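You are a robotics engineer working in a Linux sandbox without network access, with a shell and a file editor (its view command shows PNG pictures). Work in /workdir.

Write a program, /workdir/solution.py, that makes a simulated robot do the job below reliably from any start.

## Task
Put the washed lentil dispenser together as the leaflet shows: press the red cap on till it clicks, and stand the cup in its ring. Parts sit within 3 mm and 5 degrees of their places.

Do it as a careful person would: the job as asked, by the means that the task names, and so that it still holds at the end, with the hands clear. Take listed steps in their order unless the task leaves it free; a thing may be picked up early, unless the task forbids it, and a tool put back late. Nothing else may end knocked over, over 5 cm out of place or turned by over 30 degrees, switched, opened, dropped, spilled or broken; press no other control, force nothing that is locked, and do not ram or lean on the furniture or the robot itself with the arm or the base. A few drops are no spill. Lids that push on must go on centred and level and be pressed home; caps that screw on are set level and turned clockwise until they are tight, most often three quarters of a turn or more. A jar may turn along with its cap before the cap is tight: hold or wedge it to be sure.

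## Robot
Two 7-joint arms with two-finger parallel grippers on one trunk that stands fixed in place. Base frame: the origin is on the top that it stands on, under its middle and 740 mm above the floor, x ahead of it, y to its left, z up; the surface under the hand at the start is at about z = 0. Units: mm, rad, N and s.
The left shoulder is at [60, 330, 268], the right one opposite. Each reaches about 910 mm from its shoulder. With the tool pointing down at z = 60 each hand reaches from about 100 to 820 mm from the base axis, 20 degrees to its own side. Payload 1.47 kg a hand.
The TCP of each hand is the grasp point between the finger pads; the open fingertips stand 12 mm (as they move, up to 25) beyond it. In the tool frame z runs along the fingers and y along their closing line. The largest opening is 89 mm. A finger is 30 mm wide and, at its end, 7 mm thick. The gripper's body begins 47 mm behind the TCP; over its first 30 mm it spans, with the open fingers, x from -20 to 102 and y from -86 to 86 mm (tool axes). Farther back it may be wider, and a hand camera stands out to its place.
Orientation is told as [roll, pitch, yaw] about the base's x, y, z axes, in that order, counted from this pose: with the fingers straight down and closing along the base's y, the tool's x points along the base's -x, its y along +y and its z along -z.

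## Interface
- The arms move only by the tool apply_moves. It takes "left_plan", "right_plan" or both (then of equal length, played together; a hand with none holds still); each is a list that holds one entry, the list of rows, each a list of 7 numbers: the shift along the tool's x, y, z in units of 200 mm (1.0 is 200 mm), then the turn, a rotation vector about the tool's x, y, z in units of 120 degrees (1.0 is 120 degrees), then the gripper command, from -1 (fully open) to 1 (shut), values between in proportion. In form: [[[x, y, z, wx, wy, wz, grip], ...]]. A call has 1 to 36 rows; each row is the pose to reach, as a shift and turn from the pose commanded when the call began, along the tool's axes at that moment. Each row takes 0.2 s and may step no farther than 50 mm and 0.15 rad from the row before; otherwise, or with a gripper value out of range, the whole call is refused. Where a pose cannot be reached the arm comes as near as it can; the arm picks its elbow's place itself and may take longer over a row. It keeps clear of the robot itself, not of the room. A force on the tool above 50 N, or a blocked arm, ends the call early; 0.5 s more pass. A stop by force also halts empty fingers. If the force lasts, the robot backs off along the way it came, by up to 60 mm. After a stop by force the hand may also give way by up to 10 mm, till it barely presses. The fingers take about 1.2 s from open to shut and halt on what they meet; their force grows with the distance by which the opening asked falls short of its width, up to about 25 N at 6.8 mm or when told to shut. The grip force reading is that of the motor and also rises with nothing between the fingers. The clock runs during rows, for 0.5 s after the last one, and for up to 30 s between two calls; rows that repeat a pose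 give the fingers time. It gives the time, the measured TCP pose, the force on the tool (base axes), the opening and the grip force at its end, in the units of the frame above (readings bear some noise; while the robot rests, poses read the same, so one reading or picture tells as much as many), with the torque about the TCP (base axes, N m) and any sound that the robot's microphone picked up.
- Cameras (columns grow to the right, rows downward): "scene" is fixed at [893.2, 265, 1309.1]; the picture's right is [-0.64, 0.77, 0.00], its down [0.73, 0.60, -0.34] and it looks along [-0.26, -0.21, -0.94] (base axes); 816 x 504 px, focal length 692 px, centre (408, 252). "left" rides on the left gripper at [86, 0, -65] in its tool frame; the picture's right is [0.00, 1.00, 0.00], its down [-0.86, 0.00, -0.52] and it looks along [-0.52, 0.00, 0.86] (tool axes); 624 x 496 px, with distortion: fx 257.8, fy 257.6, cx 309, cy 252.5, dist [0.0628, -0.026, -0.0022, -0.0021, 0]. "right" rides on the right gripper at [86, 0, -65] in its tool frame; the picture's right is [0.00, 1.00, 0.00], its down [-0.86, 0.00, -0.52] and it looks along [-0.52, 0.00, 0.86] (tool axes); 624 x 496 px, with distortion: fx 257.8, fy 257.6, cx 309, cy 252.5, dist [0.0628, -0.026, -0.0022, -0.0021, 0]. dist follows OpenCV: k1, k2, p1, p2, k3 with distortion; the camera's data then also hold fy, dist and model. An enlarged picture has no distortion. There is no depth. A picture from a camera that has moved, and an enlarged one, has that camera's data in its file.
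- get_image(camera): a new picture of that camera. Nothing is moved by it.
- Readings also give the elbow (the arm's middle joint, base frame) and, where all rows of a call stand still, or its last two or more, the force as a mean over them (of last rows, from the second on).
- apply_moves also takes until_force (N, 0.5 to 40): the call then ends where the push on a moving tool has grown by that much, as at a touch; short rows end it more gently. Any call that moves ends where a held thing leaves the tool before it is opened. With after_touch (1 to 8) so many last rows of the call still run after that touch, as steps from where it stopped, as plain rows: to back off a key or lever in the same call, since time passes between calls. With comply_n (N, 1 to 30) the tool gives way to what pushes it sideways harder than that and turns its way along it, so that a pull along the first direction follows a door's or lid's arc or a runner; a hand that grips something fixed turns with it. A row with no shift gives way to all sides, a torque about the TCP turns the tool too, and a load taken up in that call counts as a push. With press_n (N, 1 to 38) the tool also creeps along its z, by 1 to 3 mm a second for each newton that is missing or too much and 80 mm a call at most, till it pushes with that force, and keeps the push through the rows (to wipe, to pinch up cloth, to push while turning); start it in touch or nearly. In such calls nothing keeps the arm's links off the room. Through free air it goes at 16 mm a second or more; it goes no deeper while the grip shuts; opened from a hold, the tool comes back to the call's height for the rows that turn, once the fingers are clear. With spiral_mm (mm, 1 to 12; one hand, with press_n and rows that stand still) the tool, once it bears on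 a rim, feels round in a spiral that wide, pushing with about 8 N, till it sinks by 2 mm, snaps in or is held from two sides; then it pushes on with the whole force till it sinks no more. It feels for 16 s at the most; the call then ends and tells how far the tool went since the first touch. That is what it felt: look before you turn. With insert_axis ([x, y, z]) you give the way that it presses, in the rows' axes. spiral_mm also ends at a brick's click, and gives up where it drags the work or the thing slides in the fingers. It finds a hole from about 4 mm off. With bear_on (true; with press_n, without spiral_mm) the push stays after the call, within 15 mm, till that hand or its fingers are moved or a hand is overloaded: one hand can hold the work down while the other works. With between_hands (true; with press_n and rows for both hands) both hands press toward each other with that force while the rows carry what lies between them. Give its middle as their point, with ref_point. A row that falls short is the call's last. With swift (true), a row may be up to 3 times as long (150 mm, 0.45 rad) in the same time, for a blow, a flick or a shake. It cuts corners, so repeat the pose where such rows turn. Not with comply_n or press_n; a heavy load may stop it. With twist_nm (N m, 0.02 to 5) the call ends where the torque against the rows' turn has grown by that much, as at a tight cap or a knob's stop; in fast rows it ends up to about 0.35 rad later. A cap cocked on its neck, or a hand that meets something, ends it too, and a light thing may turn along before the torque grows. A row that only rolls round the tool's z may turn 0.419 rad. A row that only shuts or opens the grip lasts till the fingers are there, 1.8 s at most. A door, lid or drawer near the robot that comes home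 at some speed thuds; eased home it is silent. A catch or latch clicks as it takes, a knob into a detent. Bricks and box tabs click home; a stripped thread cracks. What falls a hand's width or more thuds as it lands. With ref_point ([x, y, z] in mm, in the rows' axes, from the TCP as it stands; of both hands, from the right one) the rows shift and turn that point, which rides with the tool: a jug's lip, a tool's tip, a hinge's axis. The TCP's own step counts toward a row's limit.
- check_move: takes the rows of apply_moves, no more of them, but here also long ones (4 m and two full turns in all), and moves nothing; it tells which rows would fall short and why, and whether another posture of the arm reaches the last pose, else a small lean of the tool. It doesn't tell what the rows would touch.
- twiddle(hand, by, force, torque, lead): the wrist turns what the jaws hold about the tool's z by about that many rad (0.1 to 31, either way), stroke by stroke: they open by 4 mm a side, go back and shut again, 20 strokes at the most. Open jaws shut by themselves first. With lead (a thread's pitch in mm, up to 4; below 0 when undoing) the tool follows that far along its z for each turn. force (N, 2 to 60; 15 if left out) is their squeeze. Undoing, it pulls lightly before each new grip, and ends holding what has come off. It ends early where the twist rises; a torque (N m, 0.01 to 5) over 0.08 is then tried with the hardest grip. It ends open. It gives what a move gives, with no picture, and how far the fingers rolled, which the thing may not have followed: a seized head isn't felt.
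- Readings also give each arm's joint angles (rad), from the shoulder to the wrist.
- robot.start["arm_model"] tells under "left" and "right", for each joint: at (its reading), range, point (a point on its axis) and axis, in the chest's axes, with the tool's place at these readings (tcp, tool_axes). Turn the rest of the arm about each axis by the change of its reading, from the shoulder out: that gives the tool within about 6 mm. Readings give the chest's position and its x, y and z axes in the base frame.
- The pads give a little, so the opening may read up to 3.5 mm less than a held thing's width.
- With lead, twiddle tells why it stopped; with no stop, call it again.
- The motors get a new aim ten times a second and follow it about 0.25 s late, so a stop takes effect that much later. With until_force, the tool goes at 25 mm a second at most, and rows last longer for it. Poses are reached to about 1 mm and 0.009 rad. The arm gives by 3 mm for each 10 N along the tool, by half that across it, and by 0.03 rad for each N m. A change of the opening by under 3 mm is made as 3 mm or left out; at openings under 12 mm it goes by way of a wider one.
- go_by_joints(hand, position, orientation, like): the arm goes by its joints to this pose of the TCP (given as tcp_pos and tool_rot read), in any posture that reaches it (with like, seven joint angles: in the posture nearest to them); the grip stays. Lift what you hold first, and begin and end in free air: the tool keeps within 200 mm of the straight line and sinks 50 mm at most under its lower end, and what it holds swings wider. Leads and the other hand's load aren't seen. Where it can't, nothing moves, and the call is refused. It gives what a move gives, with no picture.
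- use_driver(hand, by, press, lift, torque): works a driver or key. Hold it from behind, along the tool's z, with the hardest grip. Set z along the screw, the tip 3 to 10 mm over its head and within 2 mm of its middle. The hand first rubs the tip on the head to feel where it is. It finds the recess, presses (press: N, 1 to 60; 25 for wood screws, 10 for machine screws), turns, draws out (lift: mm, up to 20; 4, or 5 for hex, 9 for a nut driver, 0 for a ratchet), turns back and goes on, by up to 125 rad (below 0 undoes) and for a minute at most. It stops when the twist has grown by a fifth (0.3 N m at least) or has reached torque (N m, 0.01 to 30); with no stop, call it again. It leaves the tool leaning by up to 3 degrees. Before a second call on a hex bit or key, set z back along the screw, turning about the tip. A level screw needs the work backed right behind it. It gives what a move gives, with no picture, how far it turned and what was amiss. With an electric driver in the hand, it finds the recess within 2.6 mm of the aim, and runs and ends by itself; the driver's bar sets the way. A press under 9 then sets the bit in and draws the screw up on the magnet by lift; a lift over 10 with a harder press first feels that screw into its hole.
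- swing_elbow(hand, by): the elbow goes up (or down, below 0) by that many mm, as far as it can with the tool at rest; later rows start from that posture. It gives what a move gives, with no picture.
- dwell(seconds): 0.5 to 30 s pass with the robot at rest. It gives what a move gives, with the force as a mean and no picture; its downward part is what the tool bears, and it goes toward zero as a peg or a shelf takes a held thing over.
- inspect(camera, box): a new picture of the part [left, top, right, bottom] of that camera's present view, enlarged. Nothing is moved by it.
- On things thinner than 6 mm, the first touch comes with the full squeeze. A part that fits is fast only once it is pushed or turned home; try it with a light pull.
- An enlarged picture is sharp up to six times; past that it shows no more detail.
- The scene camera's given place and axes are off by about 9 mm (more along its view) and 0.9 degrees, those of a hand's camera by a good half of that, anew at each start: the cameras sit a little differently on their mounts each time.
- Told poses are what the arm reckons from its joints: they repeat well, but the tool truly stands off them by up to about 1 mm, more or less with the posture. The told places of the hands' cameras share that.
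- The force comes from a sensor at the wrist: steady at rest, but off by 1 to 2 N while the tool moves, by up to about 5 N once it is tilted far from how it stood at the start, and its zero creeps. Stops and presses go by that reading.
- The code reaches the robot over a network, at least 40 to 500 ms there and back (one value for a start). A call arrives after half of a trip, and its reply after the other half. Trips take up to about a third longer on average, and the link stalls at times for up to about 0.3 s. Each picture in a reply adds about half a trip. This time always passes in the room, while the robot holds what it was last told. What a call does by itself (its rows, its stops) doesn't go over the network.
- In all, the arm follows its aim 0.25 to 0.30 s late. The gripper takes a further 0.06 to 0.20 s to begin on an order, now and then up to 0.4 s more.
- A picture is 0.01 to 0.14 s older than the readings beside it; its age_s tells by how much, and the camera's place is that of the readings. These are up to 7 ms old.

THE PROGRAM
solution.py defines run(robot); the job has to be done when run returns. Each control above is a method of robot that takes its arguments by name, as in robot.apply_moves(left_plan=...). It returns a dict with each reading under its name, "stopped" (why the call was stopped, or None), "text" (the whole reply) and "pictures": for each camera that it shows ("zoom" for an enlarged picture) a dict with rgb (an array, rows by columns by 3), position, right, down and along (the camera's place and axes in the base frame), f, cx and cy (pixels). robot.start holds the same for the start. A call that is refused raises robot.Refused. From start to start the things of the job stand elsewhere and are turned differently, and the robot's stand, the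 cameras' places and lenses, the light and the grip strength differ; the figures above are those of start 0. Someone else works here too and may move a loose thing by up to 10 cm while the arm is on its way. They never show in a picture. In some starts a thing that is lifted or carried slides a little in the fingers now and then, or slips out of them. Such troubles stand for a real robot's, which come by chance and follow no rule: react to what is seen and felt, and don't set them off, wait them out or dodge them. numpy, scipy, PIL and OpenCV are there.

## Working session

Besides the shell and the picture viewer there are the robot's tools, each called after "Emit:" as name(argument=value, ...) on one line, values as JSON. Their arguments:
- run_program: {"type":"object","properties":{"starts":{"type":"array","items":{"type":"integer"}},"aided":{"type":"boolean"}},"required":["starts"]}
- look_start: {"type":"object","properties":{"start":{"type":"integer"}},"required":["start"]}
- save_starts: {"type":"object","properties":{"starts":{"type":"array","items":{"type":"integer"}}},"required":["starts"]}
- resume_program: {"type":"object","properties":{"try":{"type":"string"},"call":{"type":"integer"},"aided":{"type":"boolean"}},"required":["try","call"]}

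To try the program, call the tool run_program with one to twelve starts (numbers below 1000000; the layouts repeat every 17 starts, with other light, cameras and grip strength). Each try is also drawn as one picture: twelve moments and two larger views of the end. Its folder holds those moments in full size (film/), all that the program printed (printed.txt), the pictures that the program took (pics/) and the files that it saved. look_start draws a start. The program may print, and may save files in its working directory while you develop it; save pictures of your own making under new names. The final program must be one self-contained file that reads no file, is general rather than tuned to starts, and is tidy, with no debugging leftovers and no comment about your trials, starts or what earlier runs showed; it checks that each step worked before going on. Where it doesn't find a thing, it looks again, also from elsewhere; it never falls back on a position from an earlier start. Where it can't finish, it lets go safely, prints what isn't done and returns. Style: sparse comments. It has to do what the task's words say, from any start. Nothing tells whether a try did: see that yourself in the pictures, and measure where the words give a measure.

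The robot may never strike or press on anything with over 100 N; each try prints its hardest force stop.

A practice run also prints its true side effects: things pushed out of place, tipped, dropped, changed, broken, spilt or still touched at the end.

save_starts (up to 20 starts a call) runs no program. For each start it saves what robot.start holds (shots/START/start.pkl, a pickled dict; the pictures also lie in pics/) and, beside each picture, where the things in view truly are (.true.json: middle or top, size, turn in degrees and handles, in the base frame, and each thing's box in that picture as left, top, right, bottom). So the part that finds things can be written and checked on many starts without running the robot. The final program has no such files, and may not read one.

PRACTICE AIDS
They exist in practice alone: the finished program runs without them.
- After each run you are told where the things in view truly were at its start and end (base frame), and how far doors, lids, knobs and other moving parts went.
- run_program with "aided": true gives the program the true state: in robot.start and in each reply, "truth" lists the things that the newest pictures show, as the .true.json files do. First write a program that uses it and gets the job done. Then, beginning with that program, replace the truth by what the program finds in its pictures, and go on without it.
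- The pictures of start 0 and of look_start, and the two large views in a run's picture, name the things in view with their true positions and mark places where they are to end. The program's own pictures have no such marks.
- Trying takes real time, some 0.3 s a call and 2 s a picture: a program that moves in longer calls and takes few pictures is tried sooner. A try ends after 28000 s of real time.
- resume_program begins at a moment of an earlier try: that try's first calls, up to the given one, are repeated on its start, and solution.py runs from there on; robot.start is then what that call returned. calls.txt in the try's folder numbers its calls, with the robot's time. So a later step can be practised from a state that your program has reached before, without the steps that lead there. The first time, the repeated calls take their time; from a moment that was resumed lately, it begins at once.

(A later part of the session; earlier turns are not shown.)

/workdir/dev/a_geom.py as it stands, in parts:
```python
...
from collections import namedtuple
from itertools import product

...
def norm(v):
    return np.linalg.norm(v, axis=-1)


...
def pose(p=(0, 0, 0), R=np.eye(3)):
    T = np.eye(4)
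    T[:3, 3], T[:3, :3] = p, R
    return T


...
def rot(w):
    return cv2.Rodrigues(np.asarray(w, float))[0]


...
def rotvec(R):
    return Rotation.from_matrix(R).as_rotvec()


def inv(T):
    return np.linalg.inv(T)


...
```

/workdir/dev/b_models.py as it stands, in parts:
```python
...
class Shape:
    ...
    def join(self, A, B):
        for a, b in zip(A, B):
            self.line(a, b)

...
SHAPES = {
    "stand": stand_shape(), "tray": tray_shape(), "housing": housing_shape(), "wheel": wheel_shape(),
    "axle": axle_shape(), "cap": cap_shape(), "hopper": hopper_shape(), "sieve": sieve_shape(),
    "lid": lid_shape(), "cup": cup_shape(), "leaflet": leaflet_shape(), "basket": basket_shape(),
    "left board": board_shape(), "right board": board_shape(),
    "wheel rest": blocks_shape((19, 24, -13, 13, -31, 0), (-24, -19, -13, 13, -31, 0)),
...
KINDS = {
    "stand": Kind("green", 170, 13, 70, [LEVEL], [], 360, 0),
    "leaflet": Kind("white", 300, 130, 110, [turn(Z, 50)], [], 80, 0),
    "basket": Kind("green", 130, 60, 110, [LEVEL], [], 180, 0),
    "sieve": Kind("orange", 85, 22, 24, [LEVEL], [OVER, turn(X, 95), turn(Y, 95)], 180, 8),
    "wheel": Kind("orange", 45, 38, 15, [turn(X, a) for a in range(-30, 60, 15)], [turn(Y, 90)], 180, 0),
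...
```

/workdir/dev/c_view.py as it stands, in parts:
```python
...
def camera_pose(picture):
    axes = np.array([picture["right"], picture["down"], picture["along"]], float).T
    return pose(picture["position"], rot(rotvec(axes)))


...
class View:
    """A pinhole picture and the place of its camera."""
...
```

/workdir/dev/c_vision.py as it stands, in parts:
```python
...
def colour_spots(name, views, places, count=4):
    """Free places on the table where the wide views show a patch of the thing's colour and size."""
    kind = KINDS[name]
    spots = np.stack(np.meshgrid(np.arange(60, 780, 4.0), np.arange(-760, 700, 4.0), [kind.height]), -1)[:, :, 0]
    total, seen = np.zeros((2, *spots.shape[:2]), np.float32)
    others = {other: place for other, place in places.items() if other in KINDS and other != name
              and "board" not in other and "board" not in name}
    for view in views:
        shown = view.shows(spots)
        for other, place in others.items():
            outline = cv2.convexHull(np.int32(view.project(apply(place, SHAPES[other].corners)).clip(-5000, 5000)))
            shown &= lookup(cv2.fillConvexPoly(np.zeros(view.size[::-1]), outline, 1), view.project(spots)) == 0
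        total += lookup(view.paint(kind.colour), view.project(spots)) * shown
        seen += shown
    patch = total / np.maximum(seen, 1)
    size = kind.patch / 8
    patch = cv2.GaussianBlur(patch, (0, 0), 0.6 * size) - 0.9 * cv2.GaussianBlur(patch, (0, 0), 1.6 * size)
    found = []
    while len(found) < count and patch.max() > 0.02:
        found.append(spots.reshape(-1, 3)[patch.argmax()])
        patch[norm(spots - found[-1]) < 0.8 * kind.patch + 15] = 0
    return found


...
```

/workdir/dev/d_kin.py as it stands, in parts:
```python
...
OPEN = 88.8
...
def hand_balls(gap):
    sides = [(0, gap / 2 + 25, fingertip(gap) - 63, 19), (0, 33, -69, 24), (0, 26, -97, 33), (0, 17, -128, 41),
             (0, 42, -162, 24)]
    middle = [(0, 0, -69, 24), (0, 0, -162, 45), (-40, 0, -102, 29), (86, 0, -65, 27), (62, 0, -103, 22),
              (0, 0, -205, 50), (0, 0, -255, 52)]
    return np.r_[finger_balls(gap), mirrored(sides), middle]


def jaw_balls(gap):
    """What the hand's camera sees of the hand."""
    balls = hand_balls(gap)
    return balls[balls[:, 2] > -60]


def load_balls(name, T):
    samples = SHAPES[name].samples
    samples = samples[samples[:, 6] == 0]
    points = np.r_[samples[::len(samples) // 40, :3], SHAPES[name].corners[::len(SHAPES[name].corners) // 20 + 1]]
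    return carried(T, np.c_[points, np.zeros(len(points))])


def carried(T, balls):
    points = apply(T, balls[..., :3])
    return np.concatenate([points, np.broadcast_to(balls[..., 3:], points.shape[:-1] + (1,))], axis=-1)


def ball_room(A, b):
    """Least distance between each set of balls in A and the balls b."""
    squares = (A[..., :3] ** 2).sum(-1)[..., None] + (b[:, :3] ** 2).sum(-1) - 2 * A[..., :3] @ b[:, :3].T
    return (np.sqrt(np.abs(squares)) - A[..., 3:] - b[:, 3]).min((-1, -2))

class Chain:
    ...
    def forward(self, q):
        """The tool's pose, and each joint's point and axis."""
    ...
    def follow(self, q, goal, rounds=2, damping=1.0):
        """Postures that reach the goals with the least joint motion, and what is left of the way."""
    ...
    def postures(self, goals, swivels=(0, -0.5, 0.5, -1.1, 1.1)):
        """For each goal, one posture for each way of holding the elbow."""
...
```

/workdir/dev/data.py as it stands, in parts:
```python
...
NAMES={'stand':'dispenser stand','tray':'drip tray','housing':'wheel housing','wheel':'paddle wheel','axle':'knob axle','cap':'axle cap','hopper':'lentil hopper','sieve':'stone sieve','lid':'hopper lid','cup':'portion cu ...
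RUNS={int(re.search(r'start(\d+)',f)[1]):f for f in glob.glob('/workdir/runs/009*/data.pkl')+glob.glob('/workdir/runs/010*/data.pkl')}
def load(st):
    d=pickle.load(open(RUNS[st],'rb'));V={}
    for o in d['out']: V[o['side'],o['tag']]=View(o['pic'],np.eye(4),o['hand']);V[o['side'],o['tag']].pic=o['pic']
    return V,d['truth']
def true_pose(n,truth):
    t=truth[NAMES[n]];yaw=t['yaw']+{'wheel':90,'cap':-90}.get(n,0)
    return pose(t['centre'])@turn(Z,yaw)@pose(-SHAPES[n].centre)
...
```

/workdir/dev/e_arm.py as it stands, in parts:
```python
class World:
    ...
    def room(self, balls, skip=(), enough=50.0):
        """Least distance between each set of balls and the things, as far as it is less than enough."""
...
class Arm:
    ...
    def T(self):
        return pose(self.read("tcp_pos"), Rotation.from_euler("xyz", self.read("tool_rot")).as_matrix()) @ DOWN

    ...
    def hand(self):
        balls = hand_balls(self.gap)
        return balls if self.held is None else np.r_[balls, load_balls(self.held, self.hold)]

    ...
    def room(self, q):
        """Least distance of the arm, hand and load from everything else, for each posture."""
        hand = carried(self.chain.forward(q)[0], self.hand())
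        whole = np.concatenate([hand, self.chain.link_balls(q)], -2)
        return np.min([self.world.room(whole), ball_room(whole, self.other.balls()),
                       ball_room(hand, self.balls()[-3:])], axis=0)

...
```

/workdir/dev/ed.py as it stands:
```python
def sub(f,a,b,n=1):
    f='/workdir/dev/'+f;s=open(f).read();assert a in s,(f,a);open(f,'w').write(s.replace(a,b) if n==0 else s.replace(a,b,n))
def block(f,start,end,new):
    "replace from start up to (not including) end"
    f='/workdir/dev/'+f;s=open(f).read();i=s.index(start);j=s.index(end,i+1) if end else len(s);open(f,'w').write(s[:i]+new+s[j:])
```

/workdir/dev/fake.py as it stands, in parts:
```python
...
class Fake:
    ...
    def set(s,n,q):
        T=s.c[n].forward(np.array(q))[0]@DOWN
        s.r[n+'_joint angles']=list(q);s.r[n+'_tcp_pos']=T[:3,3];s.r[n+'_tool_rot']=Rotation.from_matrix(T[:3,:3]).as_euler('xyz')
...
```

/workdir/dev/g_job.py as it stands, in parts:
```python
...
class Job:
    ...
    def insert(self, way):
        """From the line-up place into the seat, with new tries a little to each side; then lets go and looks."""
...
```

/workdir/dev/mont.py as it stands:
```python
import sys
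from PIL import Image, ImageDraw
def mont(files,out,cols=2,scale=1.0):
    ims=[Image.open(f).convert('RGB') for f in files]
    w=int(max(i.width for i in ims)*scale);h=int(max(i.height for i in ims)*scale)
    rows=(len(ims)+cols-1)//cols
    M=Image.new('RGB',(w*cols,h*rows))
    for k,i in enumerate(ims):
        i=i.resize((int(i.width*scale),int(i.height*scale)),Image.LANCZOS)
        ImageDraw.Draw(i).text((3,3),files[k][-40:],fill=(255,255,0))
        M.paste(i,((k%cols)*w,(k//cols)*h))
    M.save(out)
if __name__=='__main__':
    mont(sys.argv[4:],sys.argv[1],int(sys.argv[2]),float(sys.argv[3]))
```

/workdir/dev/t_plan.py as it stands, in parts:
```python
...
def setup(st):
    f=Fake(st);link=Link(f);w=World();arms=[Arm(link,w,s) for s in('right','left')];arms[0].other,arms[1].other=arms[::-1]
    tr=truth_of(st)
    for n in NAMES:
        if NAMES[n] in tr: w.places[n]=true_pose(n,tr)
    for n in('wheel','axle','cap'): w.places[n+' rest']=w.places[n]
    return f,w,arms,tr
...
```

```bash
cd /workdir/dev; cat data.py t_find.py t_vis.py x_collect.py; ls ../runs; du -sh ../runs; df -h /workdir | tail -1
```

```text
import pickle,glob,re,time,sys,json,os
exec(''.join(open('/workdir/dev/'+f).read() for f in('a_geom.py','b_models.py','c_view.py','c_vision.py','d_kin.py','e_arm.py') if os.path.exists('/workdir/dev/'+f)))
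np.set_printoptions(suppress=True,precision=2,linewidth=170)
NAMES={'stand':'dispenser stand','tray':'drip tray','housing':'wheel housing','wheel':'paddle wheel','axle':'knob axle','cap':'axle cap','hopper':'lentil hopper','sieve':'stone sieve','lid':'hopper lid','cup':'portion cup','leaflet':'dispenser leaflet','left board':'wheel board','right board':'hopper board','basket':'clothes basket'}
RUNS={int(re.search(r'start(\d+)',f)[1]):f for f in glob.glob('/workdir/runs/009*/data.pkl')+glob.glob('/workdir/runs/010*/data.pkl')}
def load(st):
    d=pickle.load(open(RUNS[st],'rb'));V={}
    for o in d['out']: V[o['side'],o['tag']]=View(o['pic'],np.eye(4),o['hand']);V[o['side'],o['tag']].pic=o['pic']
    return V,d['truth']
def true_pose(n,truth):
    t=truth[NAMES[n]];yaw=t['yaw']+{'wheel':90,'cap':-90}.get(n,0)
    return pose(t['centre'])@turn(Z,yaw)@pose(-SHAPES[n].centre)
def overlay(v,items,scale=1):
    im=np.ascontiguousarray((v.rgb[...,::-1]*255).astype(np.uint8))
    for n,T in items:
        P,D,ok=SHAPES[n].outline(apply(inv(T),v.eye));P=apply(T,P)
        for u in v.project(P[ok&v.shows(P)]): cv2.circle(im,tuple(int(q) for q in u*8),9,(255,0,255),-1,cv2.LINE_AA,3)
    return cv2.resize(im,None,fx=scale,fy=scale,interpolation=cv2.INTER_AREA)
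def sheet(ims,cols,out='/workdir/view/m.png'):
    ims=list(ims)
    while len(ims)%cols: ims.append(ims[0]*0)
    cv2.imwrite(out,np.vstack([np.hstack(ims[i:i+cols]) for i in range(0,len(ims),cols)]))
from data import *
cal=pickle.load(open('cal.pkl','rb'))
SYM={'housing':(Z,2),'wheel':None,'hopper':(Z,2),'sieve':(Z,2),'lid':(Z,4),'left board':(Z,2),'right board':(Z,2),'basket':(Z,2)}
def err(n,T,tr):
    if NAMES[n] not in tr: return ''
    t=tr[NAMES[n]];c=apply(T,SHAPES[n].centre);yaw=heading(T[:3,0])-t['yaw']-{'wheel':90,'cap':-90}.get(n,0);f=KINDS[n].folds;yaw=(yaw+180/f)%(360/f)-180/f
    tl=angle(T[:3,2],Z)-t['tilt'] if n not in('wheel','axle','cap') else 0
    d=c-t['centre'];d[2]*=n!='left board'
    return (norm(d),yaw,tl)
res={};bad=[]
only=sys.argv[1].split(',') if len(sys.argv)>1 and sys.argv[1]!='all' else None
for st in sorted(RUNS) if len(sys.argv)<3 else map(int,sys.argv[2:]):
    V,tr=load(st)
    for (s,_),v in V.items(): v.T=v.told@cal[st,s]
    places={'stand':true_pose('stand',tr)}
    for n in('leaflet','basket','sieve','wheel','cup','cap','tray','axle','lid','housing','hopper','left board','right board'):
        if NAMES[n] not in tr: continue
        if only and n not in only: places[n]=true_pose(n,tr);continue
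        t0=time.time();side='left' if tr[NAMES[n]]['centre'][1]>0 else 'right'
        wide=[V[side,'wide0'],V[side,'wide1']] if n not in('leaflet','basket') else [V['right',n]]
        zoom=[V[side,NAMES[n]+'1']] if (side,NAMES[n]+'1') in V else []
        spots=colour_spots(n,wide,places);c=np.array(tr[NAMES[n]]['centre'])
        if n in('leaflet','basket'): spots=[np.array([190,0,0] if n=='leaflet' else [305,-590,0])]
        rank=[round(norm((s-c)[:2])) for s in spots]
        if not spots: print(st,n,'no spot');continue
        k=int(np.argmin(rank));span={'cup':42,'axle':42,'leaflet':100,'basket':70,'left board':70,'right board':70}.get(n,.3*KINDS[n].patch)
        views=wide+zoom
        ms=[fit(n,T,views,places,max(4,SHAPES[n].radius/25),6 if 'board' not in n and n not in('leaflet','basket') else(.2,.2,2)) for T in sweep(n,resting_poses(n),spots[k],span,views)]
        ms.sort(key=lambda m:-m.quality);m=ms[0];places[n]=m.T;e=err(n,m.T,tr)
        other=[x.quality for x in ms if not near(x.T,m.T,2,5)]
        res.setdefault(n,[]).append((m.quality,other[0] if other else 0,*e,k,rank[k],time.time()-t0))
        if e[0]>3.5 or abs(e[1])>3 or abs(e[2])>3 or k>0: print(st,n,'q %.2f'%m.quality,np.array(e),rank);bad.append(overlay(views[-1],[(n,m.T)],.5))
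for n,r in res.items(): r=np.abs(r);print('%-12s'%n,'q',r[:,0].min().round(2),np.median(r[:,0]).round(2),'lead',(r[:,0]-r[:,1]).min().round(2),'med',np.median(r[:,2:],0),'max',r[:,6].max())
if bad: sheet(bad[:20],5)
from t_plan import *
def sight(name,grip,mount):
    eye=(grip.T@mount)[:3,3];P,_,ok=SHAPES[name].outline(eye)
    b=hand_balls(grip.width);b=carried(grip.T,b[b[:,2]>-60]);tb=b[:,:3]-eye;edge=np.sqrt(np.maximum(norm(tb)**2-(b[:,3]+1.2)**2,0))
    behind=((unit(P-eye)@tb.T>edge)&(norm(P-eye)[:,None]>edge)).any(-1)
    L=apply(inv(grip.T@mount),P);inside=(np.abs(L[:,0]/L[:,2])<1.1)&(np.abs(L[:,1]/L[:,2])<.9)&(L[:,2]>0)
    return (ok&~behind&inside).mean()
if __name__=='__main__':
  G=all_grips();f,w,arms,tr=setup(10);m=arms[0].mount
  for n,gs in G.items(): print(n,np.percentile([sight(n,g,m) for g in gs],[0,10,25,50,100]))
  V={id(g):sight('cup',g,m) for g in G['cup']}
  for st in range(17):
    f,w,arms,tr=setup(st)
    for n in list(SEATS)[:-1]: w.places[n]=w.places[SEATS[n].mate]@SEATS[n].T;w.fitted.append(n)
    seat=w.places['stand']@SEATS['cup'].T;out=[]
    for arm in arms:
        fits=ways_to_fit(arm,'cup',seat,G['cup'])
        for good in(0,1):
            x=cheapest(y for y in fits if (V[id(y.grip)]>.25)==good and (good or 1))
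            k=len({id(y.grip) for y in fits if (V[id(y.grip)]>.25)==good})
            out.append('%s%d n%d '%(arm.side[0],good,k)+('%.1f w%d l%d v%.2f'%(x.cost,x.grip.width,angle(-x.tools[0][:3,2],Z),V[id(x.grip)]) if x else ''))
    print(st,tr['dispenser stand']['centre'][:2],tr['dispenser stand']['yaw'],' | '.join(out),flush=True)

import pickle, time
def run(robot):
    link=Link(robot);world=World();L,R=Arm(link,world,'left'),Arm(link,world,'right');L.other,R.other=R,L
    out=[];truth={}
    def note(r=None):
        for t in link.reading.get('truth',[]) or []: truth[t['name']]=t
    note()
    def snap(arm,tag,pts):
        v=arm.look(np.array(pts));note();out.append(dict(tag=tag,side=arm.side,T=arm.T,hand=v.hand,pic={**link.reading['pictures']['zoom']}))
    def cube(c,r): return np.array(c)+r*np.r_[np.eye(3),-np.eye(3)]
    def rest(): link.call('dwell',seconds=0.5)
    t0=time.time()
    L.park()
    for arm in(R,L):
        c=np.array([530,290*arm.outward,20.])
        for k,side in enumerate((-17,17)):
            arm.visit([arm.aimed(downward(0,p,side*arm.outward),c,520) for p in(31,36)]);rest()
            snap(arm,'wide%d'%k,c+square(230,350,0))
            for n,t in list(truth.items()):
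                if 'shirt' in n or 'size' not in t or 'truck' in n or abs(t['centre'][1])>570 or t['centre'][2]<0 or 'board' in n or 'leaflet' in n or 'basket' in n or t['centre'][1]*arm.outward<0 or 'stand' in n: continue
                snap(arm,n+'%d'%k,cube(np.array(t['centre'])+RNG.normal(0,5,3),np.linalg.norm(t['size'])/2+20))
        s=np.array(truth['dispenser stand']['centre']);az=arm.azimuth(s)
        for k,(a,p,sd) in enumerate(((0,40,0),(100,0,0),(0,5,22),(-100,0,0))):
            arm.visit([arm.aimed(downward(az+a+da,p,sd),s,d) for d in(330,380) for da in(0,15,-15)]);rest()
            snap(arm,'cal%d'%k,cube(s,135))
        if arm is R:
            for tag,c,r in(('leaflet',np.array([190,0,130.]),270),('basket',np.array([305,-600,80.]),200)):
                arm.visit([arm.aimed(downward(a,p,0),c,d) for d in(500,450) for p in((-15,0) if tag=="leaflet" else (10,20)) for a in(0,-30,30,60,-60)]);rest()
                snap(arm,tag,cube(c,r))
        arm.park()
    pickle.dump(dict(out=out,truth=truth),open('data.pkl','wb'));print('done',link.reading['clock'],time.time()-t0)
002_start1
003_start0
004_start0
005_start0
006_start7
007_start0
008_start0
009_start0
010_start1
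010_start10
010_start11
010_start12
010_start13
010_start16
010_start3
010_start4
010_start5
010_start7
010_start8
010_start9
011_start10
011_start11
012_start10
012_start11
013_start10
013_start11
014_start10
015_start10
016_start10
017_start10
018_start10
019_start10
020_start10
021_start10
022_start10
023_start10
024_start10
025_start10
026_start10
027_start10
028_start10
029_start10
030_start10
031_start10
032_start10
033_start10
034_start10
035_start18
035_start19
035_start20
1.5G	../runs
/dev/vda        252G  3.0G   79G   4% /
```

```bash
cd /workdir; ls runs/035_start20/pics | head -30; head -30 runs/035_start20/calls.txt; cat runs/035_start20/pics/$(ls runs/035_start20/pics | grep json | sed -n 5p) | head -c 900
```

```text
000_left.json
000_left.png
000_right.json
000_right.png
000_scene.json
000_scene.png
006_zoom.json
006_zoom.png
010_zoom.json
010_zoom.png
011_zoom.json
011_zoom.png
012_zoom.json
012_zoom.png
013_zoom.json
013_zoom.png
014_zoom.json
014_zoom.png
015_zoom.json
015_zoom.png
016_zoom.json
016_zoom.png
021_zoom.json
021_zoom.png
024_zoom.json
024_zoom.png
025_zoom.json
025_zoom.png
027_zoom.json
027_zoom.png
1 3.2 s go_by_joints
2 5.4 s go_by_joints
3 8.9 s go_by_joints
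4 10.1 s dwell
5 10.2 s inspect
6 12.4 s go_by_joints
7 13.6 s dwell
8 13.7 s inspect
9 14.0 s inspect
10 14.2 s inspect
11 14.4 s inspect
12 14.7 s inspect
13 14.9 s inspect
14 15.2 s inspect
15 17.0 s go_by_joints
16 18.4 s go_by_joints
17 19.6 s dwell
18 19.7 s inspect
19 22.1 s go_by_joints
20 23.2 s dwell
21 23.4 s inspect
22 23.6 s inspect
23 23.8 s inspect
24 24.1 s inspect
25 24.3 s inspect
26 24.5 s inspect
27 24.8 s inspect
28 30.2 s go_by_joints
29 31.4 s dwell
30 31.5 s inspect
{"position": [440.4, -146.1, 511.4], "right": [-0.1516, -0.9563, 0.2501], "down": [-0.9881, 0.1531, -0.0135], "along": [-0.0254, -0.2492, -0.9681], "f": 412.9, "cx": 368.2, "cy": 297.8, "age_s": 0.024}
```

```bash
cd /workdir; python dev/mont.py view/m.png 2 1 runs/035_start19/pics/006_zoom.png runs/035_start19/pics/$(ls runs/035_start19/pics | grep zoom.png | sed -n 2p) runs/035_start20/pics/006_zoom.png runs/035_start20/pics/021_zoom.png; ls runs/035_start19/pics | grep png | head -12
```

```text
000_left.png
000_right.png
000_scene.png
006_zoom.png
010_zoom.png
011_zoom.png
012_zoom.png
013_zoom.png
014_zoom.png
015_zoom.png
016_zoom.png
021_zoom.png
```

View /workdir/view/m.png

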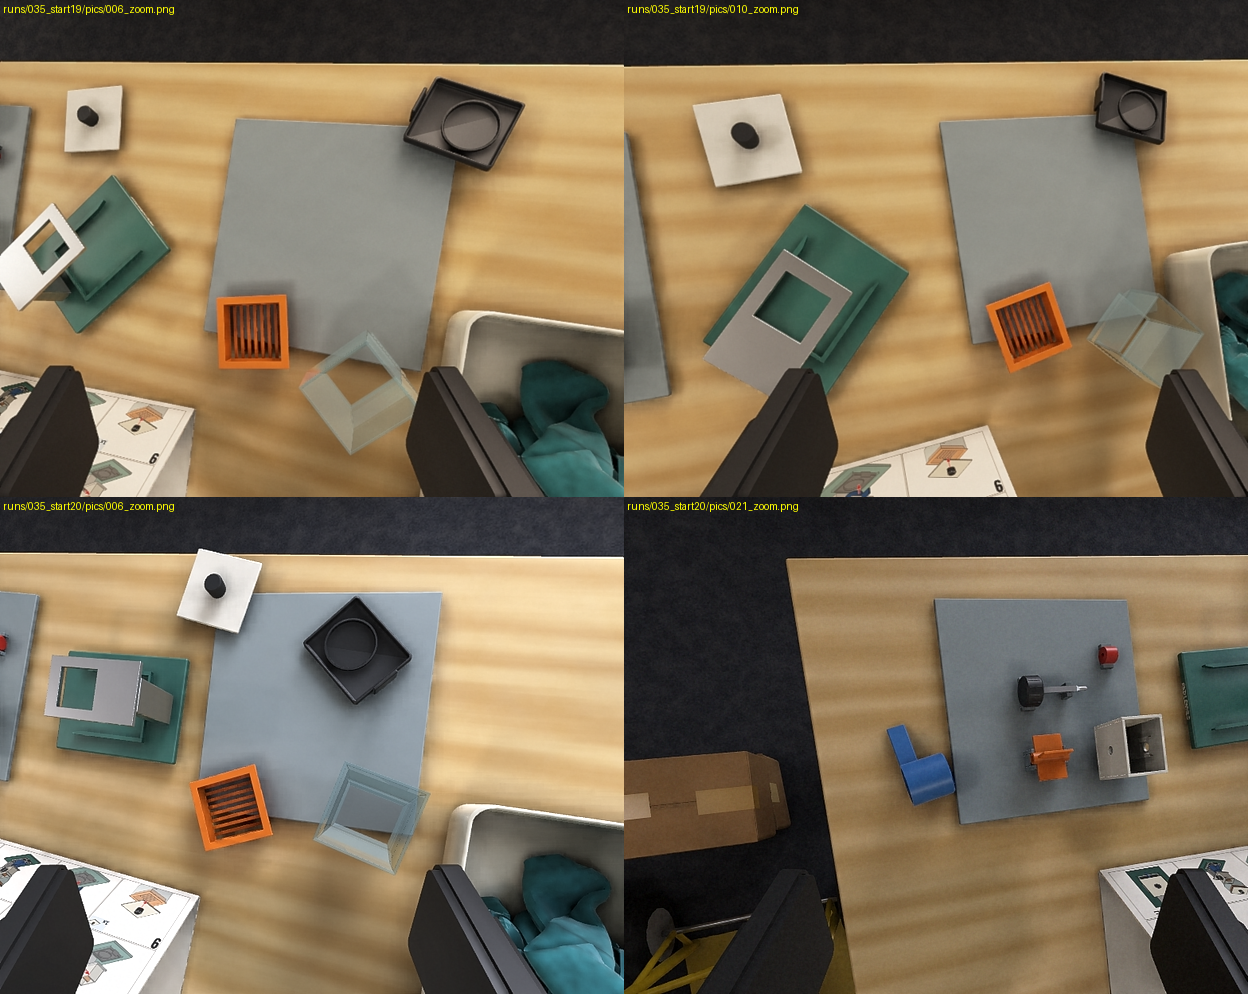

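```bash
cd /workdir/dev; cat > t_route.py <<'E'
from t_plan import *
run='/workdir/runs/035_start18'
f,w,arms,tr=setup(1)
d=pickle.load(open(run+'/state0714.pkl','rb'));w.places.clear();w.places.update(d['places']);w.fitted+=d['fitted']
R,L=arms
def tool(n): return camera_pose(json.load(open(f'{run}/pics/{n}_zoom.json')))
sees=[]
fh=open(run+'/sees.pkl','rb')
while 1:
    try: sees.append(pickle.load(fh))
    except EOFError: break
for s in sees:
    if s['n'] in(738,742): print(s['n'],s['name'],s['held'],s['T'][:3,3],(s['told']@inv(L.mount))[:3])
A,B=[[s for s in sees if s['n']==n][0] for n in(738,742)]
TA,TB=A['told']@inv(L.mount),B['told']@inv(L.mount)
w.places.pop('lid');L.held='lid';L.hold=inv(TA)@A['T'];f.r['left_finger_gap']=23.5;L.link.reading['left_finger_gap']=23.5
f.set('right',R.home);L.link.reading.update(f.r)
qa=L.chain.follow(L.chain.postures(TA[None])[0],TA)[0];qb=L.chain.follow(L.chain.postures(TB[None])[0],TB)[0]
print(qa,qb,sep='\n')
for i in range(3):
    qs=np.linspace(qa[i],qb[i],15);T=L.chain.forward(qs)[0]
    print(np.c_[(T@L.hold)[:,:3,3],L.room(qs)].T.round())
print({n:w.places[n][:3,3] for n in('hopper','sieve')})
E
python t_route.py; ls ../runs/035_start18/film; ls ../runs/035_start18/o07[34]*
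```

```text
738 lid True [647.23  82.98 141.11] [[  0.76   0.64  -0.14 649.07]
 [  0.63  -0.77  -0.1   84.83]
 [ -0.17  -0.01  -0.99 178.28]]
742 lid True [451.11  55.25 309.49] [[  0.84  -0.52  -0.14 456.38]
 [ -0.51  -0.85   0.11  52.04]
 [ -0.18  -0.02  -0.98 345.25]]
[[ 0.33  0.73  0.03  1.13  0.13  1.38  1.01]
 [ 0.57  0.76 -0.39  1.12  0.4   1.42  0.87]
 [ 0.08  0.77  0.44  1.13 -0.15  1.38  1.15]
 [ 0.73  0.84 -0.71  1.1   0.63  1.5   0.78]
 [-0.11  0.87  0.81  1.11 -0.43  1.43  1.28]]
[[ 0.62  0.19 -0.    1.45 -0.01  1.68  0.07]
 [ 1.02  0.21 -0.47  1.45  0.08  1.69  0.  ]
 [ 0.21  0.21  0.47  1.45 -0.09  1.69  0.13]
 [ 1.44  0.31 -1.02  1.44  0.23  1.71 -0.11]
 [-0.21  0.31  1.02  1.44 -0.24  1.71  0.25]]
[[647. 635. 623. 610. 597. 583. 569. 555. 541. 527. 513. 498. 483. 469. 454.]
 [ 83.  77.  71.  66.  62.  58.  55.  53.  51.  50.  49.  49.  50.  52.  54.]
 [141. 155. 169. 182. 195. 208. 220. 232. 244. 256. 267. 278. 288. 298. 308.]
 [ 26.  40.  50.  43.  35.  28.  24.  17.  11.   6.  12.  23.  34.  44.  50.]]
[[647. 635. 622. 609. 595. 581. 567. 553. 539. 525. 510. 496. 482. 468. 454.]
 [ 83.  76.  69.  64.  59.  55.  52.  49.  48.  47.  47.  47.  49.  51.  54.]
 [141. 156. 170. 184. 197. 210. 223. 235. 247. 259. 270. 280. 290. 299. 308.]
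 [ 26.  39.  43.  41.  32.  24.  19.  13.   6.   4.  15.  25.  35.  45.  50.]]
[[647. 636. 624. 611. 599. 585. 572. 558. 544. 529. 515. 500. 485. 469. 454.]
 [ 83.  78.  73.  69.  65.  61.  59.  56.  54.  53.  52.  52.  52.  52.  54.]
 [141. 156. 170. 184. 197. 210. 223. 235. 247. 258. 269. 280. 290. 299. 308.]
 [ 26.  40.  50.  46.  38.  32.  28.  22.  15.  11.  15.  24.  35.  45.  50.]]
{'hopper': array([454.25,  55.1 , 159.67]), 'sieve': array([454.33,  54.63, 233.21])}
00_0s.png
01_34s.png
02_91s.png
03_134s.png
04_188s.png
05_267s.png
06_409s.png
07_565s.png
08_697s.png
09_814s.png
10_1003s.png
11_1136s.png
../runs/035_start18/o0733.jpg
../runs/035_start18/o0738.jpg
../runs/035_start18/o0742.jpg
../runs/035_start18/o0743.jpg
../runs/035_start18/o0746.jpg
```

```bash
cd /workdir; W=140 dev/lg 035_start18 60 376 'blocked|entered|PRINT|stand|until|HEARD|confirm|STOP|PLAN' | head -120
```

```text
60 PLAN tray right cost 1.3 grip [  0.  -53.7  35.8] z [ 0.   0.2 -1. ] lean 10 DOWN None
75   move right 12 {'until_force': 6} -> 641.3,-380.1,46.5 F -0.3,-0.7,-0.1 gap 49.9 
87 see stand  q 0.52 seen 0.12 d 1.7,2.5,-0.7|0,0,0 err 1.3,3.2,-0.8 y -30.9/-31 t 0.1/0
90 see stand  q 0.58 seen 0.11 d 0,-0.4,0.2|0,0,-0.2 err 1.3,2.7,-0.6 y -31.1/-31 t 0.1/0
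93 see stand  q 0.54 seen 0.12 d 1,0.4,0.3|0,0,0.7 err 2.2,3.5,-0.6 y -30.2/-31 t 0.2/0
98 see stand  q 0.50 seen 0.12 d 0,0.5,0.4|0,0,0.1 err 1.2,3.6,-0.5 y -30.8/-31 t 0.2/0
103 see stand  q 0.52 seen 0.12 d 0.6,0.1,0.2|0,0,0.7 err 1.9,3.2,-0.6 y -30.2/-31 t 0.2/0
107   move right 4 {'until_force': 5} -> 367.2,-94.2,53.4 F 0,-0.4,-0.3 gap 31.9 
108   move right 28 {'until_force': 8, 'comply_n': 3} -> 420.9,-1.8,52.5 F -0.2,-1.1,0 gap 31.9 stopped in row 28 (right hand): the force on
109   move right 2 {'until_force': 8, 'comply_n': 3} -> 420.8,-1.7,52.3 F -1,-1.6,0.2 gap 31.9 stopped in row 2 (right hand): the force on t
109 blocked tray [-1.4 -4.3  1.2]
112 see stand  q 0.50 seen 0.12 d 0.1,0.8,0.2|0,0,0 err 1.3,3.9,-0.6 y -30.9/-31 t 0.2/0
117 see stand  q 0.51 seen 0.11 d 0.3,0.5,0.4|0,0,0 err 1.6,3.6,-0.4 y -30.8/-31 t 0.2/0
122 see stand  q 0.50 seen 0.12 d 0.2,-0.2,0.4|0,0,0.2 err 1.5,3,-0.4 y -30.7/-31 t 0.1/0
126   move right 4 {'until_force': 5} -> 366.2,-93.2,53.3 F 0.1,-0.4,-0.2 gap 31.9 
127   move right 28 {'until_force': 8, 'comply_n': 3} -> 420.8,-1.8,52.4 F 0,-0.9,-0.3 gap 31.9 stopped in row 28 (right hand): the force on
128   move right 2 {'until_force': 8, 'comply_n': 3} -> 421,-1.4,52.3 F -0.3,-0.9,0.3 gap 31.9 stopped in row 2 (right hand): the force on t
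128 blocked tray [-0.9 -4.1  1.5]
131 see stand  q 0.50 seen 0.12 d 0.3,0.6,0.4|0,0,0.1 err 1.6,3.8,-0.5 y -30.8/-31 t 0.2/0
136 see stand  q 0.47 seen 0.12 d 0,0.1,0.5|0,0,0.3 err 1.3,3.2,-0.3 y -30.6/-31 t 0.1/0
141 see stand  q 0.50 seen 0.12 d 0.2,-0.6,0.4|0,0,0.3 err 1.5,2.6,-0.4 y -30.6/-31 t 0.1/0
145   move right 4 {'until_force': 5} -> 368.3,-93.1,53.1 F 0.2,-0.7,0 gap 31.9 
146   move right 28 {'until_force': 8, 'comply_n': 3} -> 369.5,-90.1,51.5 F 0.1,-0.7,-0.1 gap 31.9 stopped in row 4 (right hand): the force 
147   move right 27 {'until_force': 8, 'comply_n': 3} -> 369.3,-89.3,50.6 F 0,-1.2,0.1 gap 31.9 stopped in row 3 (right hand): the force on 
147 blocked tray [   0.5 -105.8   -0.2]
150 see stand  q 0.48 seen 0.12 d 0.1,-0.3,0.4|0,0,0.3 err 1.4,2.9,-0.4 y -30.6/-31 t 0.1/0
155 see stand  q 0.47 seen 0.11 d 0.5,-0.1,0.5|0,0,0.3 err 1.8,3,-0.3 y -30.6/-31 t 0.1/0
159   move right 4 {'until_force': 5} -> 366.8,-91.2,52.9 F 0,-0.8,0 gap 31.9 
160   move right 28 {'until_force': 8, 'comply_n': 3} -> 420.8,0,52.1 F 0.5,-1.3,0.2 gap 31.9 stopped in row 28 (right hand): the force on t
161   move right 2 {'until_force': 8, 'comply_n': 3} -> 421.1,0.3,52.1 F -0.5,-1.4,0.4 gap 31.9 stopped in row 2 (right hand): the force on 
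161 blocked tray [-1.4 -3.9  0.6]
164 see stand  q 0.48 seen 0.11 d -0.1,-0.3,0.3|0,0,0.3 err 1.2,2.8,-0.5 y -30.6/-31 t 0.1/0
169 see stand  q 0.48 seen 0.11 d 0.6,0.4,0.2|0,0,-0.4 err 1.8,3.6,-0.6 y -31.3/-31 t 0.2/0
174 see stand  q 0.52 seen 0.11 d 0.8,0.1,0.3|0,0,0.7 err 2.1,3.2,-0.5 y -30.2/-31 t 0.2/0
175   move right 1 {'until_force': 7} -> 370.3,-90.9,61.4 F 0.1,-0.6,-0.3 gap 31.9 
178   move right 4 {'until_force': 5} -> 370.2,-91.9,52.1 F 0.5,-0.6,-0.4 gap 31.9 
179   move right 28 {'until_force': 8, 'comply_n': 3} -> 370.5,-90.1,51.5 F 0.1,-0.6,0 gap 31.9 stopped in row 3 (right hand): the force on 
180   move right 28 {'until_force': 8, 'comply_n': 3} -> 370.7,-89.1,50.5 F -0.3,-0.9,0 gap 31.9 stopped in row 3 (right hand): the force on
180 blocked tray [   0.  -107.3   -0.3]
183 see stand  q 0.47 seen 0.11 d 0.8,0.5,0.3|0,0,-0.4 err 2.1,3.6,-0.5 y -31.3/-31 t 0.2/0
184   move right 1 {'until_force': 7} -> 366.3,-90.8,62.3 F 0.1,-0.7,-0.1 gap 31.9 
188 see stand  q 0.52 seen 0.10 d 0.7,-0.1,0.2|0,0,0.6 err 2,3,-0.6 y -30.3/-31 t 0.2/0
189   move right 1 {'until_force': 7} -> 369.2,-92.3,61.5 F -0.1,-0.7,-0.2 gap 31.9 
191 see stand  q 0.57 seen 0.10 d 0.5,-0.2,0.3|0,0,0.6 err 1.8,2.9,-0.6 y -30.3/-31 t 0.2/0
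195   move right 4 {'until_force': 5} -> 369.4,-92.4,52.3 F 0.1,-0.5,-0.1 gap 31.9 
196   move right 29 {'until_force': 8, 'comply_n': 3} -> 423.3,0.2,52 F -1.2,-0.9,0.2 gap 31.9 stopped in row 29 (right hand): the force on 
197   move right 2 {'until_force': 8, 'comply_n': 3} -> 423.3,0.2,52 F -1.3,-1.9,0.7 gap 31.9 stopped in row 2 (right hand): the force on th
197 blocked tray [-0.3 -4.2  1.6]
198 PRINT tray: the tray does not go in
200   move right 20 {'until_force': 12} -> 366.1,-94.4,180.4 F 0.1,-0.6,-0.2 gap 31.9 
201   move right 1 {'until_force': 12} -> 364.1,-95.8,180.1 F 0.5,-0.4,-0.1 gap 31.9 
205   move right 25 {'until_force': 4} -> 555.8,-205.3,47.3 F -0.4,-1,0.5 gap 31.9 stopped in row 25 (right hand): the force on the tool cha
217 PLAN tray right cost 1.3 grip [  0.  -53.7  35.8] z [ 0.   0.2 -1. ] lean 10 DOWN None
227   move right 12 {'until_force': 6} -> 557,-202.6,46.6 F -0.2,-1.2,0.3 gap 49.9 
236   HEARD : thud stopped (right hand): the held thing left the tool; t
236   STOP go_by_joints stopped (right hand): the held thing left the tool; the commanded pose is now the measured one
236 PRINT tray: the right arm was stopped: stopped (right hand): the held thing left the tool; the commanded pose is now the measured one
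243 PLAN tray left cost 0.9 grip [  0.  -57.2  36.1] z [ 0.  0. -1.] lean 3 DOWN None
259   move left 12 {'until_force': 6} -> 456.9,-130.6,48.8 F 0.3,0.1,-0.2 gap 49.9 
270 see stand  q 0.58 seen 0.07 d -1.4,-1.4,-0.2|0,0,0 err -0.1,1.7,-1 y -30.9/-31 t 0.1/0
273 see stand  q 0.64 seen 0.07 d 0,0,0|0,0,0 err -0.1,1.7,-0.9 y -30.9/-31 t 0.2/0
276 see stand  q 0.25 seen 0.15 d -0.2,-0.4,0|0,0,0.1 err -0.4,1.3,-1 y -30.8/-31 t 0.1/0
281 see stand  q 0.27 seen 0.16 d 1,0.8,0.6|0,0,-0.1 err 0.9,2.5,-0.4 y -31.1/-31 t 0.2/0
286 see stand  q 0.28 seen 0.16 d 1.7,2.2,0.8|0,0,0 err 1.6,3.9,-0.2 y -30.9/-31 t 0.2/0
290   move left 3 {'until_force': 5} -> 362.8,-98.3,56.5 F -0.1,0,-0.6 gap 31.9 
291   move left 28 {'until_force': 8, 'comply_n': 3} -> 418.5,-5.8,57 F -1.2,-5.4,-0.7 gap 31.9 
292   move left 1 {'until_force': 8, 'comply_n': 3} -> 419,-5.2,58 F -2.8,-8.5,-0.2 gap 31.9 
293   move left 3 {'until_force': 4} -> 418.4,-5.7,54.1 F -4,-8,1.9 gap 31.9 
293 entered tray [ 0.9 -2.2  0.4]
295 PRINT tray: the left hand fell short: None
311   move left 12 {'until_force': 6} -> 418.3,-5.4,50.7 F -0.1,0.2,-0.4 gap 49.9 
318 see stand  q 0.22 seen 0.16 d -0.1,-0.5,0.1|0,0,0 err -0.2,1.2,-0.9 y -31.0/-31 t 0.2/0
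318 PRINT tray: the stand is not where it should be
346 see stand  q 0.64 seen 0.07 d 1.1,0.8,-0.2|0,0,0.2 err 0.4,1.3,-0.8 y -30.5/-31 t 0.1/0
349 see stand  q 0.63 seen 0.07 d 0.2,0.2,0|0,0,0.1 err 0.6,1.5,-0.9 y -30.4/-31 t 0.1/0
352 see stand  q 0.26 seen 0.16 d 0.4,1.2,0.7|0,0,-0.4 err 0.8,2.5,-0.1 y -31.0/-31 t 0.1/0
357 see stand  q 0.26 seen 0.16 d 1.6,2.7,0.9|0,0,-0.5 err 2,4,0.1 y -31.0/-31 t 0.1/0
362 see stand  q 0.27 seen 0.15 d 0.2,0.8,0.6|0,0,-0.3 err 0.5,2.1,-0.2 y -30.8/-31 t 0.1/0
363   move left 1 {'until_force': 7} -> 364,-98.9,65.1 F 0,0.2,-0.9 gap 31.9 
366   move left 4 {'until_force': 5} -> 363.4,-97.9,54.8 F 0.1,0.2,-0.7 gap 31.9 
367   move left 28 {'until_force': 8, 'comply_n': 3} -> 419.2,-4.9,55.5 F -1.6,-3,-0.2 gap 31.9 
368   move left 1 {'until_force': 8, 'comply_n': 3} -> 419.3,-4.8,55.9 F -4.2,-4.9,0 gap 31.9 
369   move left 2 {'until_force': 4} -> 419.3,-5.3,53.2 F -3.6,-5.3,1.3 gap 31.9 
369 entered tray [ 1.3 -1.9  0.1]
375 see stand  q 0.60 seen 0.34 d -0.9,-1.7,1.3|0,0.1,-0.3 err -0.5,-0.5,0.5 y -30.8/-31 t 0.1/0
376 see stand  q 0.60 seen 0.34 d 0,0,0|0,0,0 err -0.5,-0.5,0.5 y -30.8/-31 t 0.2/0
376 confirm tray -0.1,0.7,-0.7|1.4,0.3,0.2
376 PLAN housing left cost 0.7 grip [ 0.   0.  77.9] z [ 0.  0. -1.] lean 0 DOWN None
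```

```bash
cd /workdir; python dev/mont.py view/m.png 2 1 runs/035_start18/o0098.jpg runs/035_start18/o0281.jpg runs/035_start18/o0087.jpg runs/035_start18/o0375.jpg
```

```text
(no output)
```

View /workdir/view/m.png

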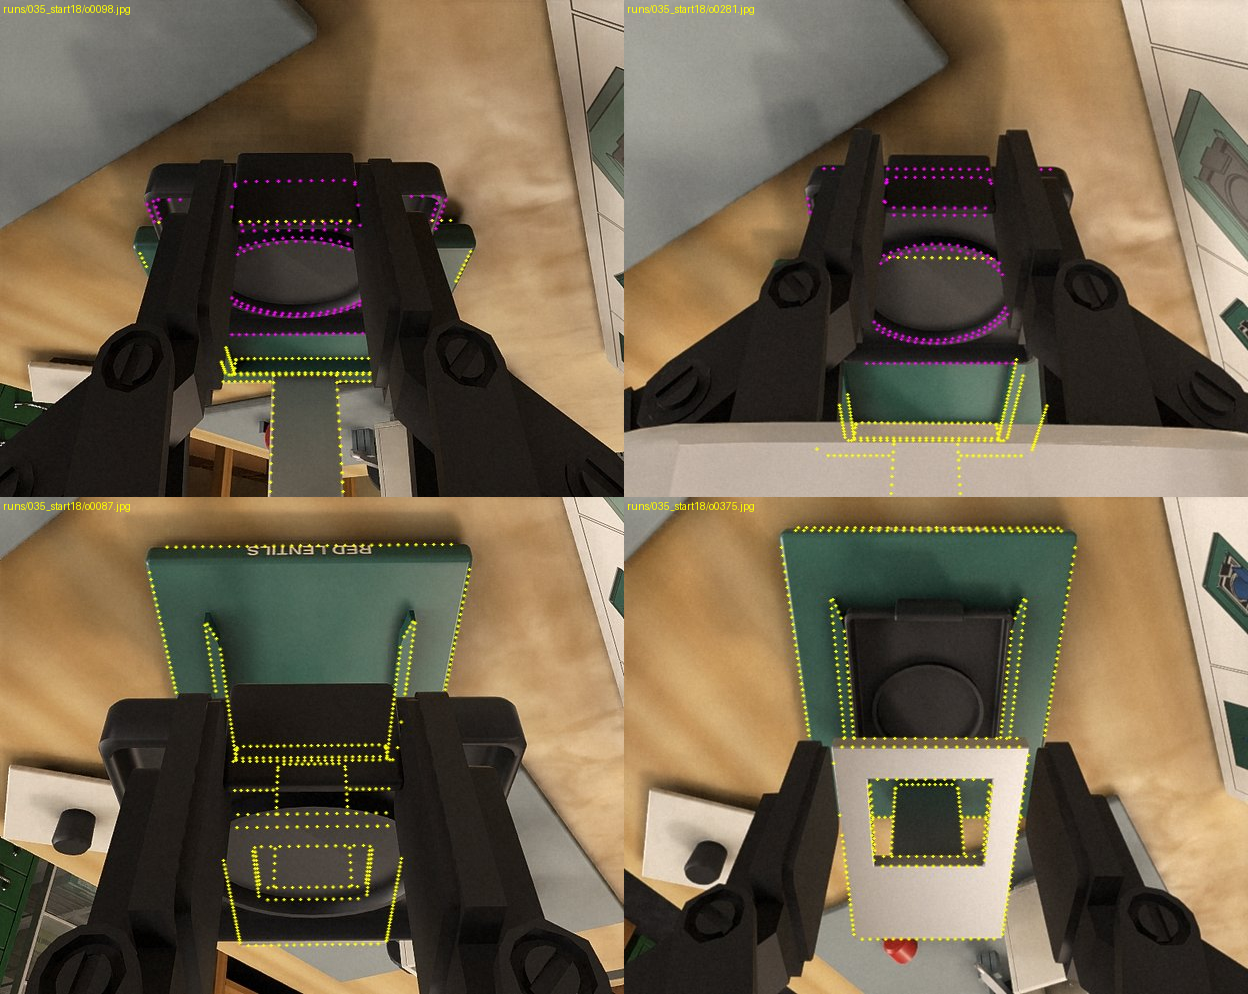

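```bash
cd /workdir/dev; cat ed.py; cat > t_spots.py <<'E'
from data import *
cal=pickle.load(open('cal.pkl','rb'))
def from_run(run):
    d='/workdir/runs/'+run;ms=[];fh=open(d+'/matches.pkl','rb')
    while 1:
        try: ms.append(pickle.load(fh))
        except EOFError: break
    tr={}
    for m in ms:
        if m['truth'] and NAMES[m['name']] not in tr: tr[NAMES[m['name']]]=m['truth']
    calls=[l.split() for l in open(d+'/calls.txt')];insp=[int(c[0]) for c in calls if c[-1]=='inspect']
    pics=sorted(f for f in glob.glob(d+'/pics/*_zoom.png'));pics.sort(key=lambda f:int(os.path.basename(f).split('_')[0]))
    cams={}
    for m in ms:
        if max(m['n'])>30 or m['name']!='stand' or 1:
            for n,c in zip(m['n'],m['cams']):
                if n not in cams or m['name']!='stand': cams[n]=c
    cor=pickle.load(open(sorted(glob.glob(d+'/state*.pkl'))[0],'rb'))
    O=[]
    for a in(0,1):
        vs=[]
        for k in range(8*a,8*a+8):
            p=json.load(open(pics[k][:-3]+'json'));p['rgb']=cv2.imread(pics[k])[...,::-1]
            mount=pose((86,0,-65),np.array([[0,1,0],[-.86,0,-.52],[-.52,0,.86]]).T);mount[:3,:3]=rot(rotvec(mount[:3,:3]))
            vs.append(View(p,cor['cor'][a],carried(camera_pose(p)@inv(mount),jaw_balls(OPEN))))
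        O.append(vs)
    return O,tr,cor['places']
def from_old(st):
    V,tr=load(st)
    for (s,_),v in V.items(): v.T=v.told@cal[st,s]
    pl={n:true_pose(n,tr) for n in('stand','leaflet','basket') if NAMES[n] in tr}
    return [[V[s,'wide0'],V[s,'wide1']] for s in('right','left')],tr,pl
def sets(extra=()):
    for st in sorted(RUNS): yield (st,*from_old(st))
    for r in('034_start10','035_start18','035_start19','035_start20',*extra):
        if os.path.exists(f'/workdir/runs/{r}/matches.pkl') and len(glob.glob(f'/workdir/runs/{r}/state*'))and os.path.getsize(f'/workdir/runs/{r}/matches.pkl'): yield (r,*from_run(r))
ORDER=('sieve','wheel','cup','cap','tray','axle','lid','housing','hopper')
if __name__=='__main__':
  for st,O,tr,pl in sets([os.path.basename(r) for r in sys.argv[1:]]):
    places={n:pl[n] for n in('stand','leaflet','basket') if n in pl};out=[]
    for n in ORDER:
        if NAMES[n] not in tr: continue
        c=np.array(tr[NAMES[n]]['centre']);rk=[]
        for vs in O:
            sp=colour_spots(n,vs[:2],places,8);d=[norm((s-c)[:2]) for s in sp]
            ok=[(k,x) for k,x in enumerate(d) if x<KINDS[n].span+8]
            rk.append(ok[0] if ok else (9,99))
        k,x=min(rk)
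        if k>0 or x>KINDS[n].span: out.append('%s %d/%d'%(n,k,x))
        places[n]=true_pose(n,tr)
    print(st,' '.join(out),flush=True)
E
python t_spots.py
```

```text
def sub(f,a,b,n=1):
    f='/workdir/dev/'+f;s=open(f).read();assert a in s,(f,a);open(f,'w').write(s.replace(a,b) if n==0 else s.replace(a,b,n))
def block(f,start,end,new):
    "replace from start up to (not including) end"
    f='/workdir/dev/'+f;s=open(f).read();i=s.index(start);j=s.index(end,i+1) if end else len(s);open(f,'w').write(s[:i]+new+s[j:])
0 
1 
3 tray 1/6
4 
5 tray 2/8
7 
8 tray 1/6 housing 1/21
9 tray 2/7
10 tray 1/5
11 
12 tray 1/9
13 
16 
034_start10 
035_start18 
035_start19 tray 9/99
035_start20 
```

```bash
cd /workdir/dev; cat > /tmp/e1.py <<'E'
import sys;sys.path.insert(0,'/workdir/dev')
from ed import *
sub('c_vision.py','np.arange(60, 780, 4.0), np.arange(-760, 700, 4.0)','np.arange(60, 900, 4.0), np.arange(-800, 800, 4.0)')
block('c_vision.py','    patch = total / np.maximum(seen, 1)','    patch = cv2.GaussianBlur(patch, (0, 0), 0.6','''    patch, size = np.where(seen > 0, total / np.maximum(seen, 1), 1), kind.patch / 8
    ground = cv2.morphologyEx(cv2.dilate(patch, np.ones((3, 3))), cv2.MORPH_OPEN, np.ones((int(3 * size) | 1,) * 2))
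    patch = (patch - ground).clip(0) * (seen > 0) * (spots[..., 0] < 780)
''')
block('d_kin.py','def jaw_balls','def carried','''def jaw_balls(gap):
    """What the hand's camera sees of the hand."""
    balls = hand_balls(gap)
    return balls[(balls[:, 2] > -70) & (balls[:, 0] < 50)]


@cache
def spread_points(name):
    """Points all over the part, as far from each other as can be."""
    points = np.r_[SHAPES[name].corners, SHAPES[name].samples[:, :3]]
    chosen, gaps = [], norm(points - SHAPES[name].centre)
    for _ in range(60):
        chosen.append(points[gaps.argmax()])
        gaps = np.minimum(gaps, norm(points - chosen[-1]))
    return np.array(chosen)


def load_balls(name, T):
    return carried(T, np.insert(spread_points(name), 3, 0, axis=1))


''')
sub('a_geom.py','from itertools import product','from functools import cache\nfrom itertools import product')
E
python /tmp/e1.py; python --version; python t_spots.py
```

```text
Python 3.13.15
0 
1 
3 
4 
5 
7 axle 1/31
8 housing 1/21
9 
10 
11 
12 
13 
16 
034_start10 
035_start18 cap 9/99
035_start19 
035_start20 
```

```bash
cd /workdir/dev; python - <<'E'
from ed import *
sub('c_vision.py','np.ones((int(3 * size) | 1,) * 2))','np.ones((int(size) * 2 + 21,) * 2))')
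E
python t_spots.py; sed -n '/^def colour_spots/,/^def best_match/p' c_vision.py
```

```text
0 
1 
3 
4 
5 
7 
8 housing 1/21
9 
10 
11 
12 
13 
16 
034_start10 
035_start18 
035_start19 
035_start20 
def colour_spots(name, views, places, count=4):
    """Free places on the table where the wide views show a patch of the thing's colour and size."""
    kind = KINDS[name]
    spots = np.stack(np.meshgrid(np.arange(60, 900, 4.0), np.arange(-800, 800, 4.0), [kind.height]), -1)[:, :, 0]
    total, seen = np.zeros((2, *spots.shape[:2]), np.float32)
    others = {other: place for other, place in places.items() if other in KINDS and other != name
              and "board" not in other and "board" not in name}
    for view in views:
        shown = view.shows(spots)
        for other, place in others.items():
            outline = cv2.convexHull(np.int32(view.project(apply(place, SHAPES[other].corners)).clip(-5000, 5000)))
            shown &= lookup(cv2.fillConvexPoly(np.zeros(view.size[::-1]), outline, 1), view.project(spots)) == 0
        total += lookup(view.paint(kind.colour), view.project(spots)) * shown
        seen += shown
    patch, size = np.where(seen > 0, total / np.maximum(seen, 1), 1), kind.patch / 8
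    ground = cv2.morphologyEx(cv2.dilate(patch, np.ones((3, 3))), cv2.MORPH_OPEN, np.ones((int(size) * 2 + 21,) * 2))
    patch = (patch - ground).clip(0) * (seen > 0) * (spots[..., 0] < 780)
    patch = cv2.GaussianBlur(patch, (0, 0), 0.6 * size) - 0.9 * cv2.GaussianBlur(patch, (0, 0), 1.6 * size)
    found = []
    while len(found) < count and patch.max() > 0.02:
        found.append(spots.reshape(-1, 3)[patch.argmax()])
        patch[norm(spots - found[-1]) < 0.8 * kind.patch + 15] = 0
    return found


def best_match(name, spot, views, covers, upset=False):
```

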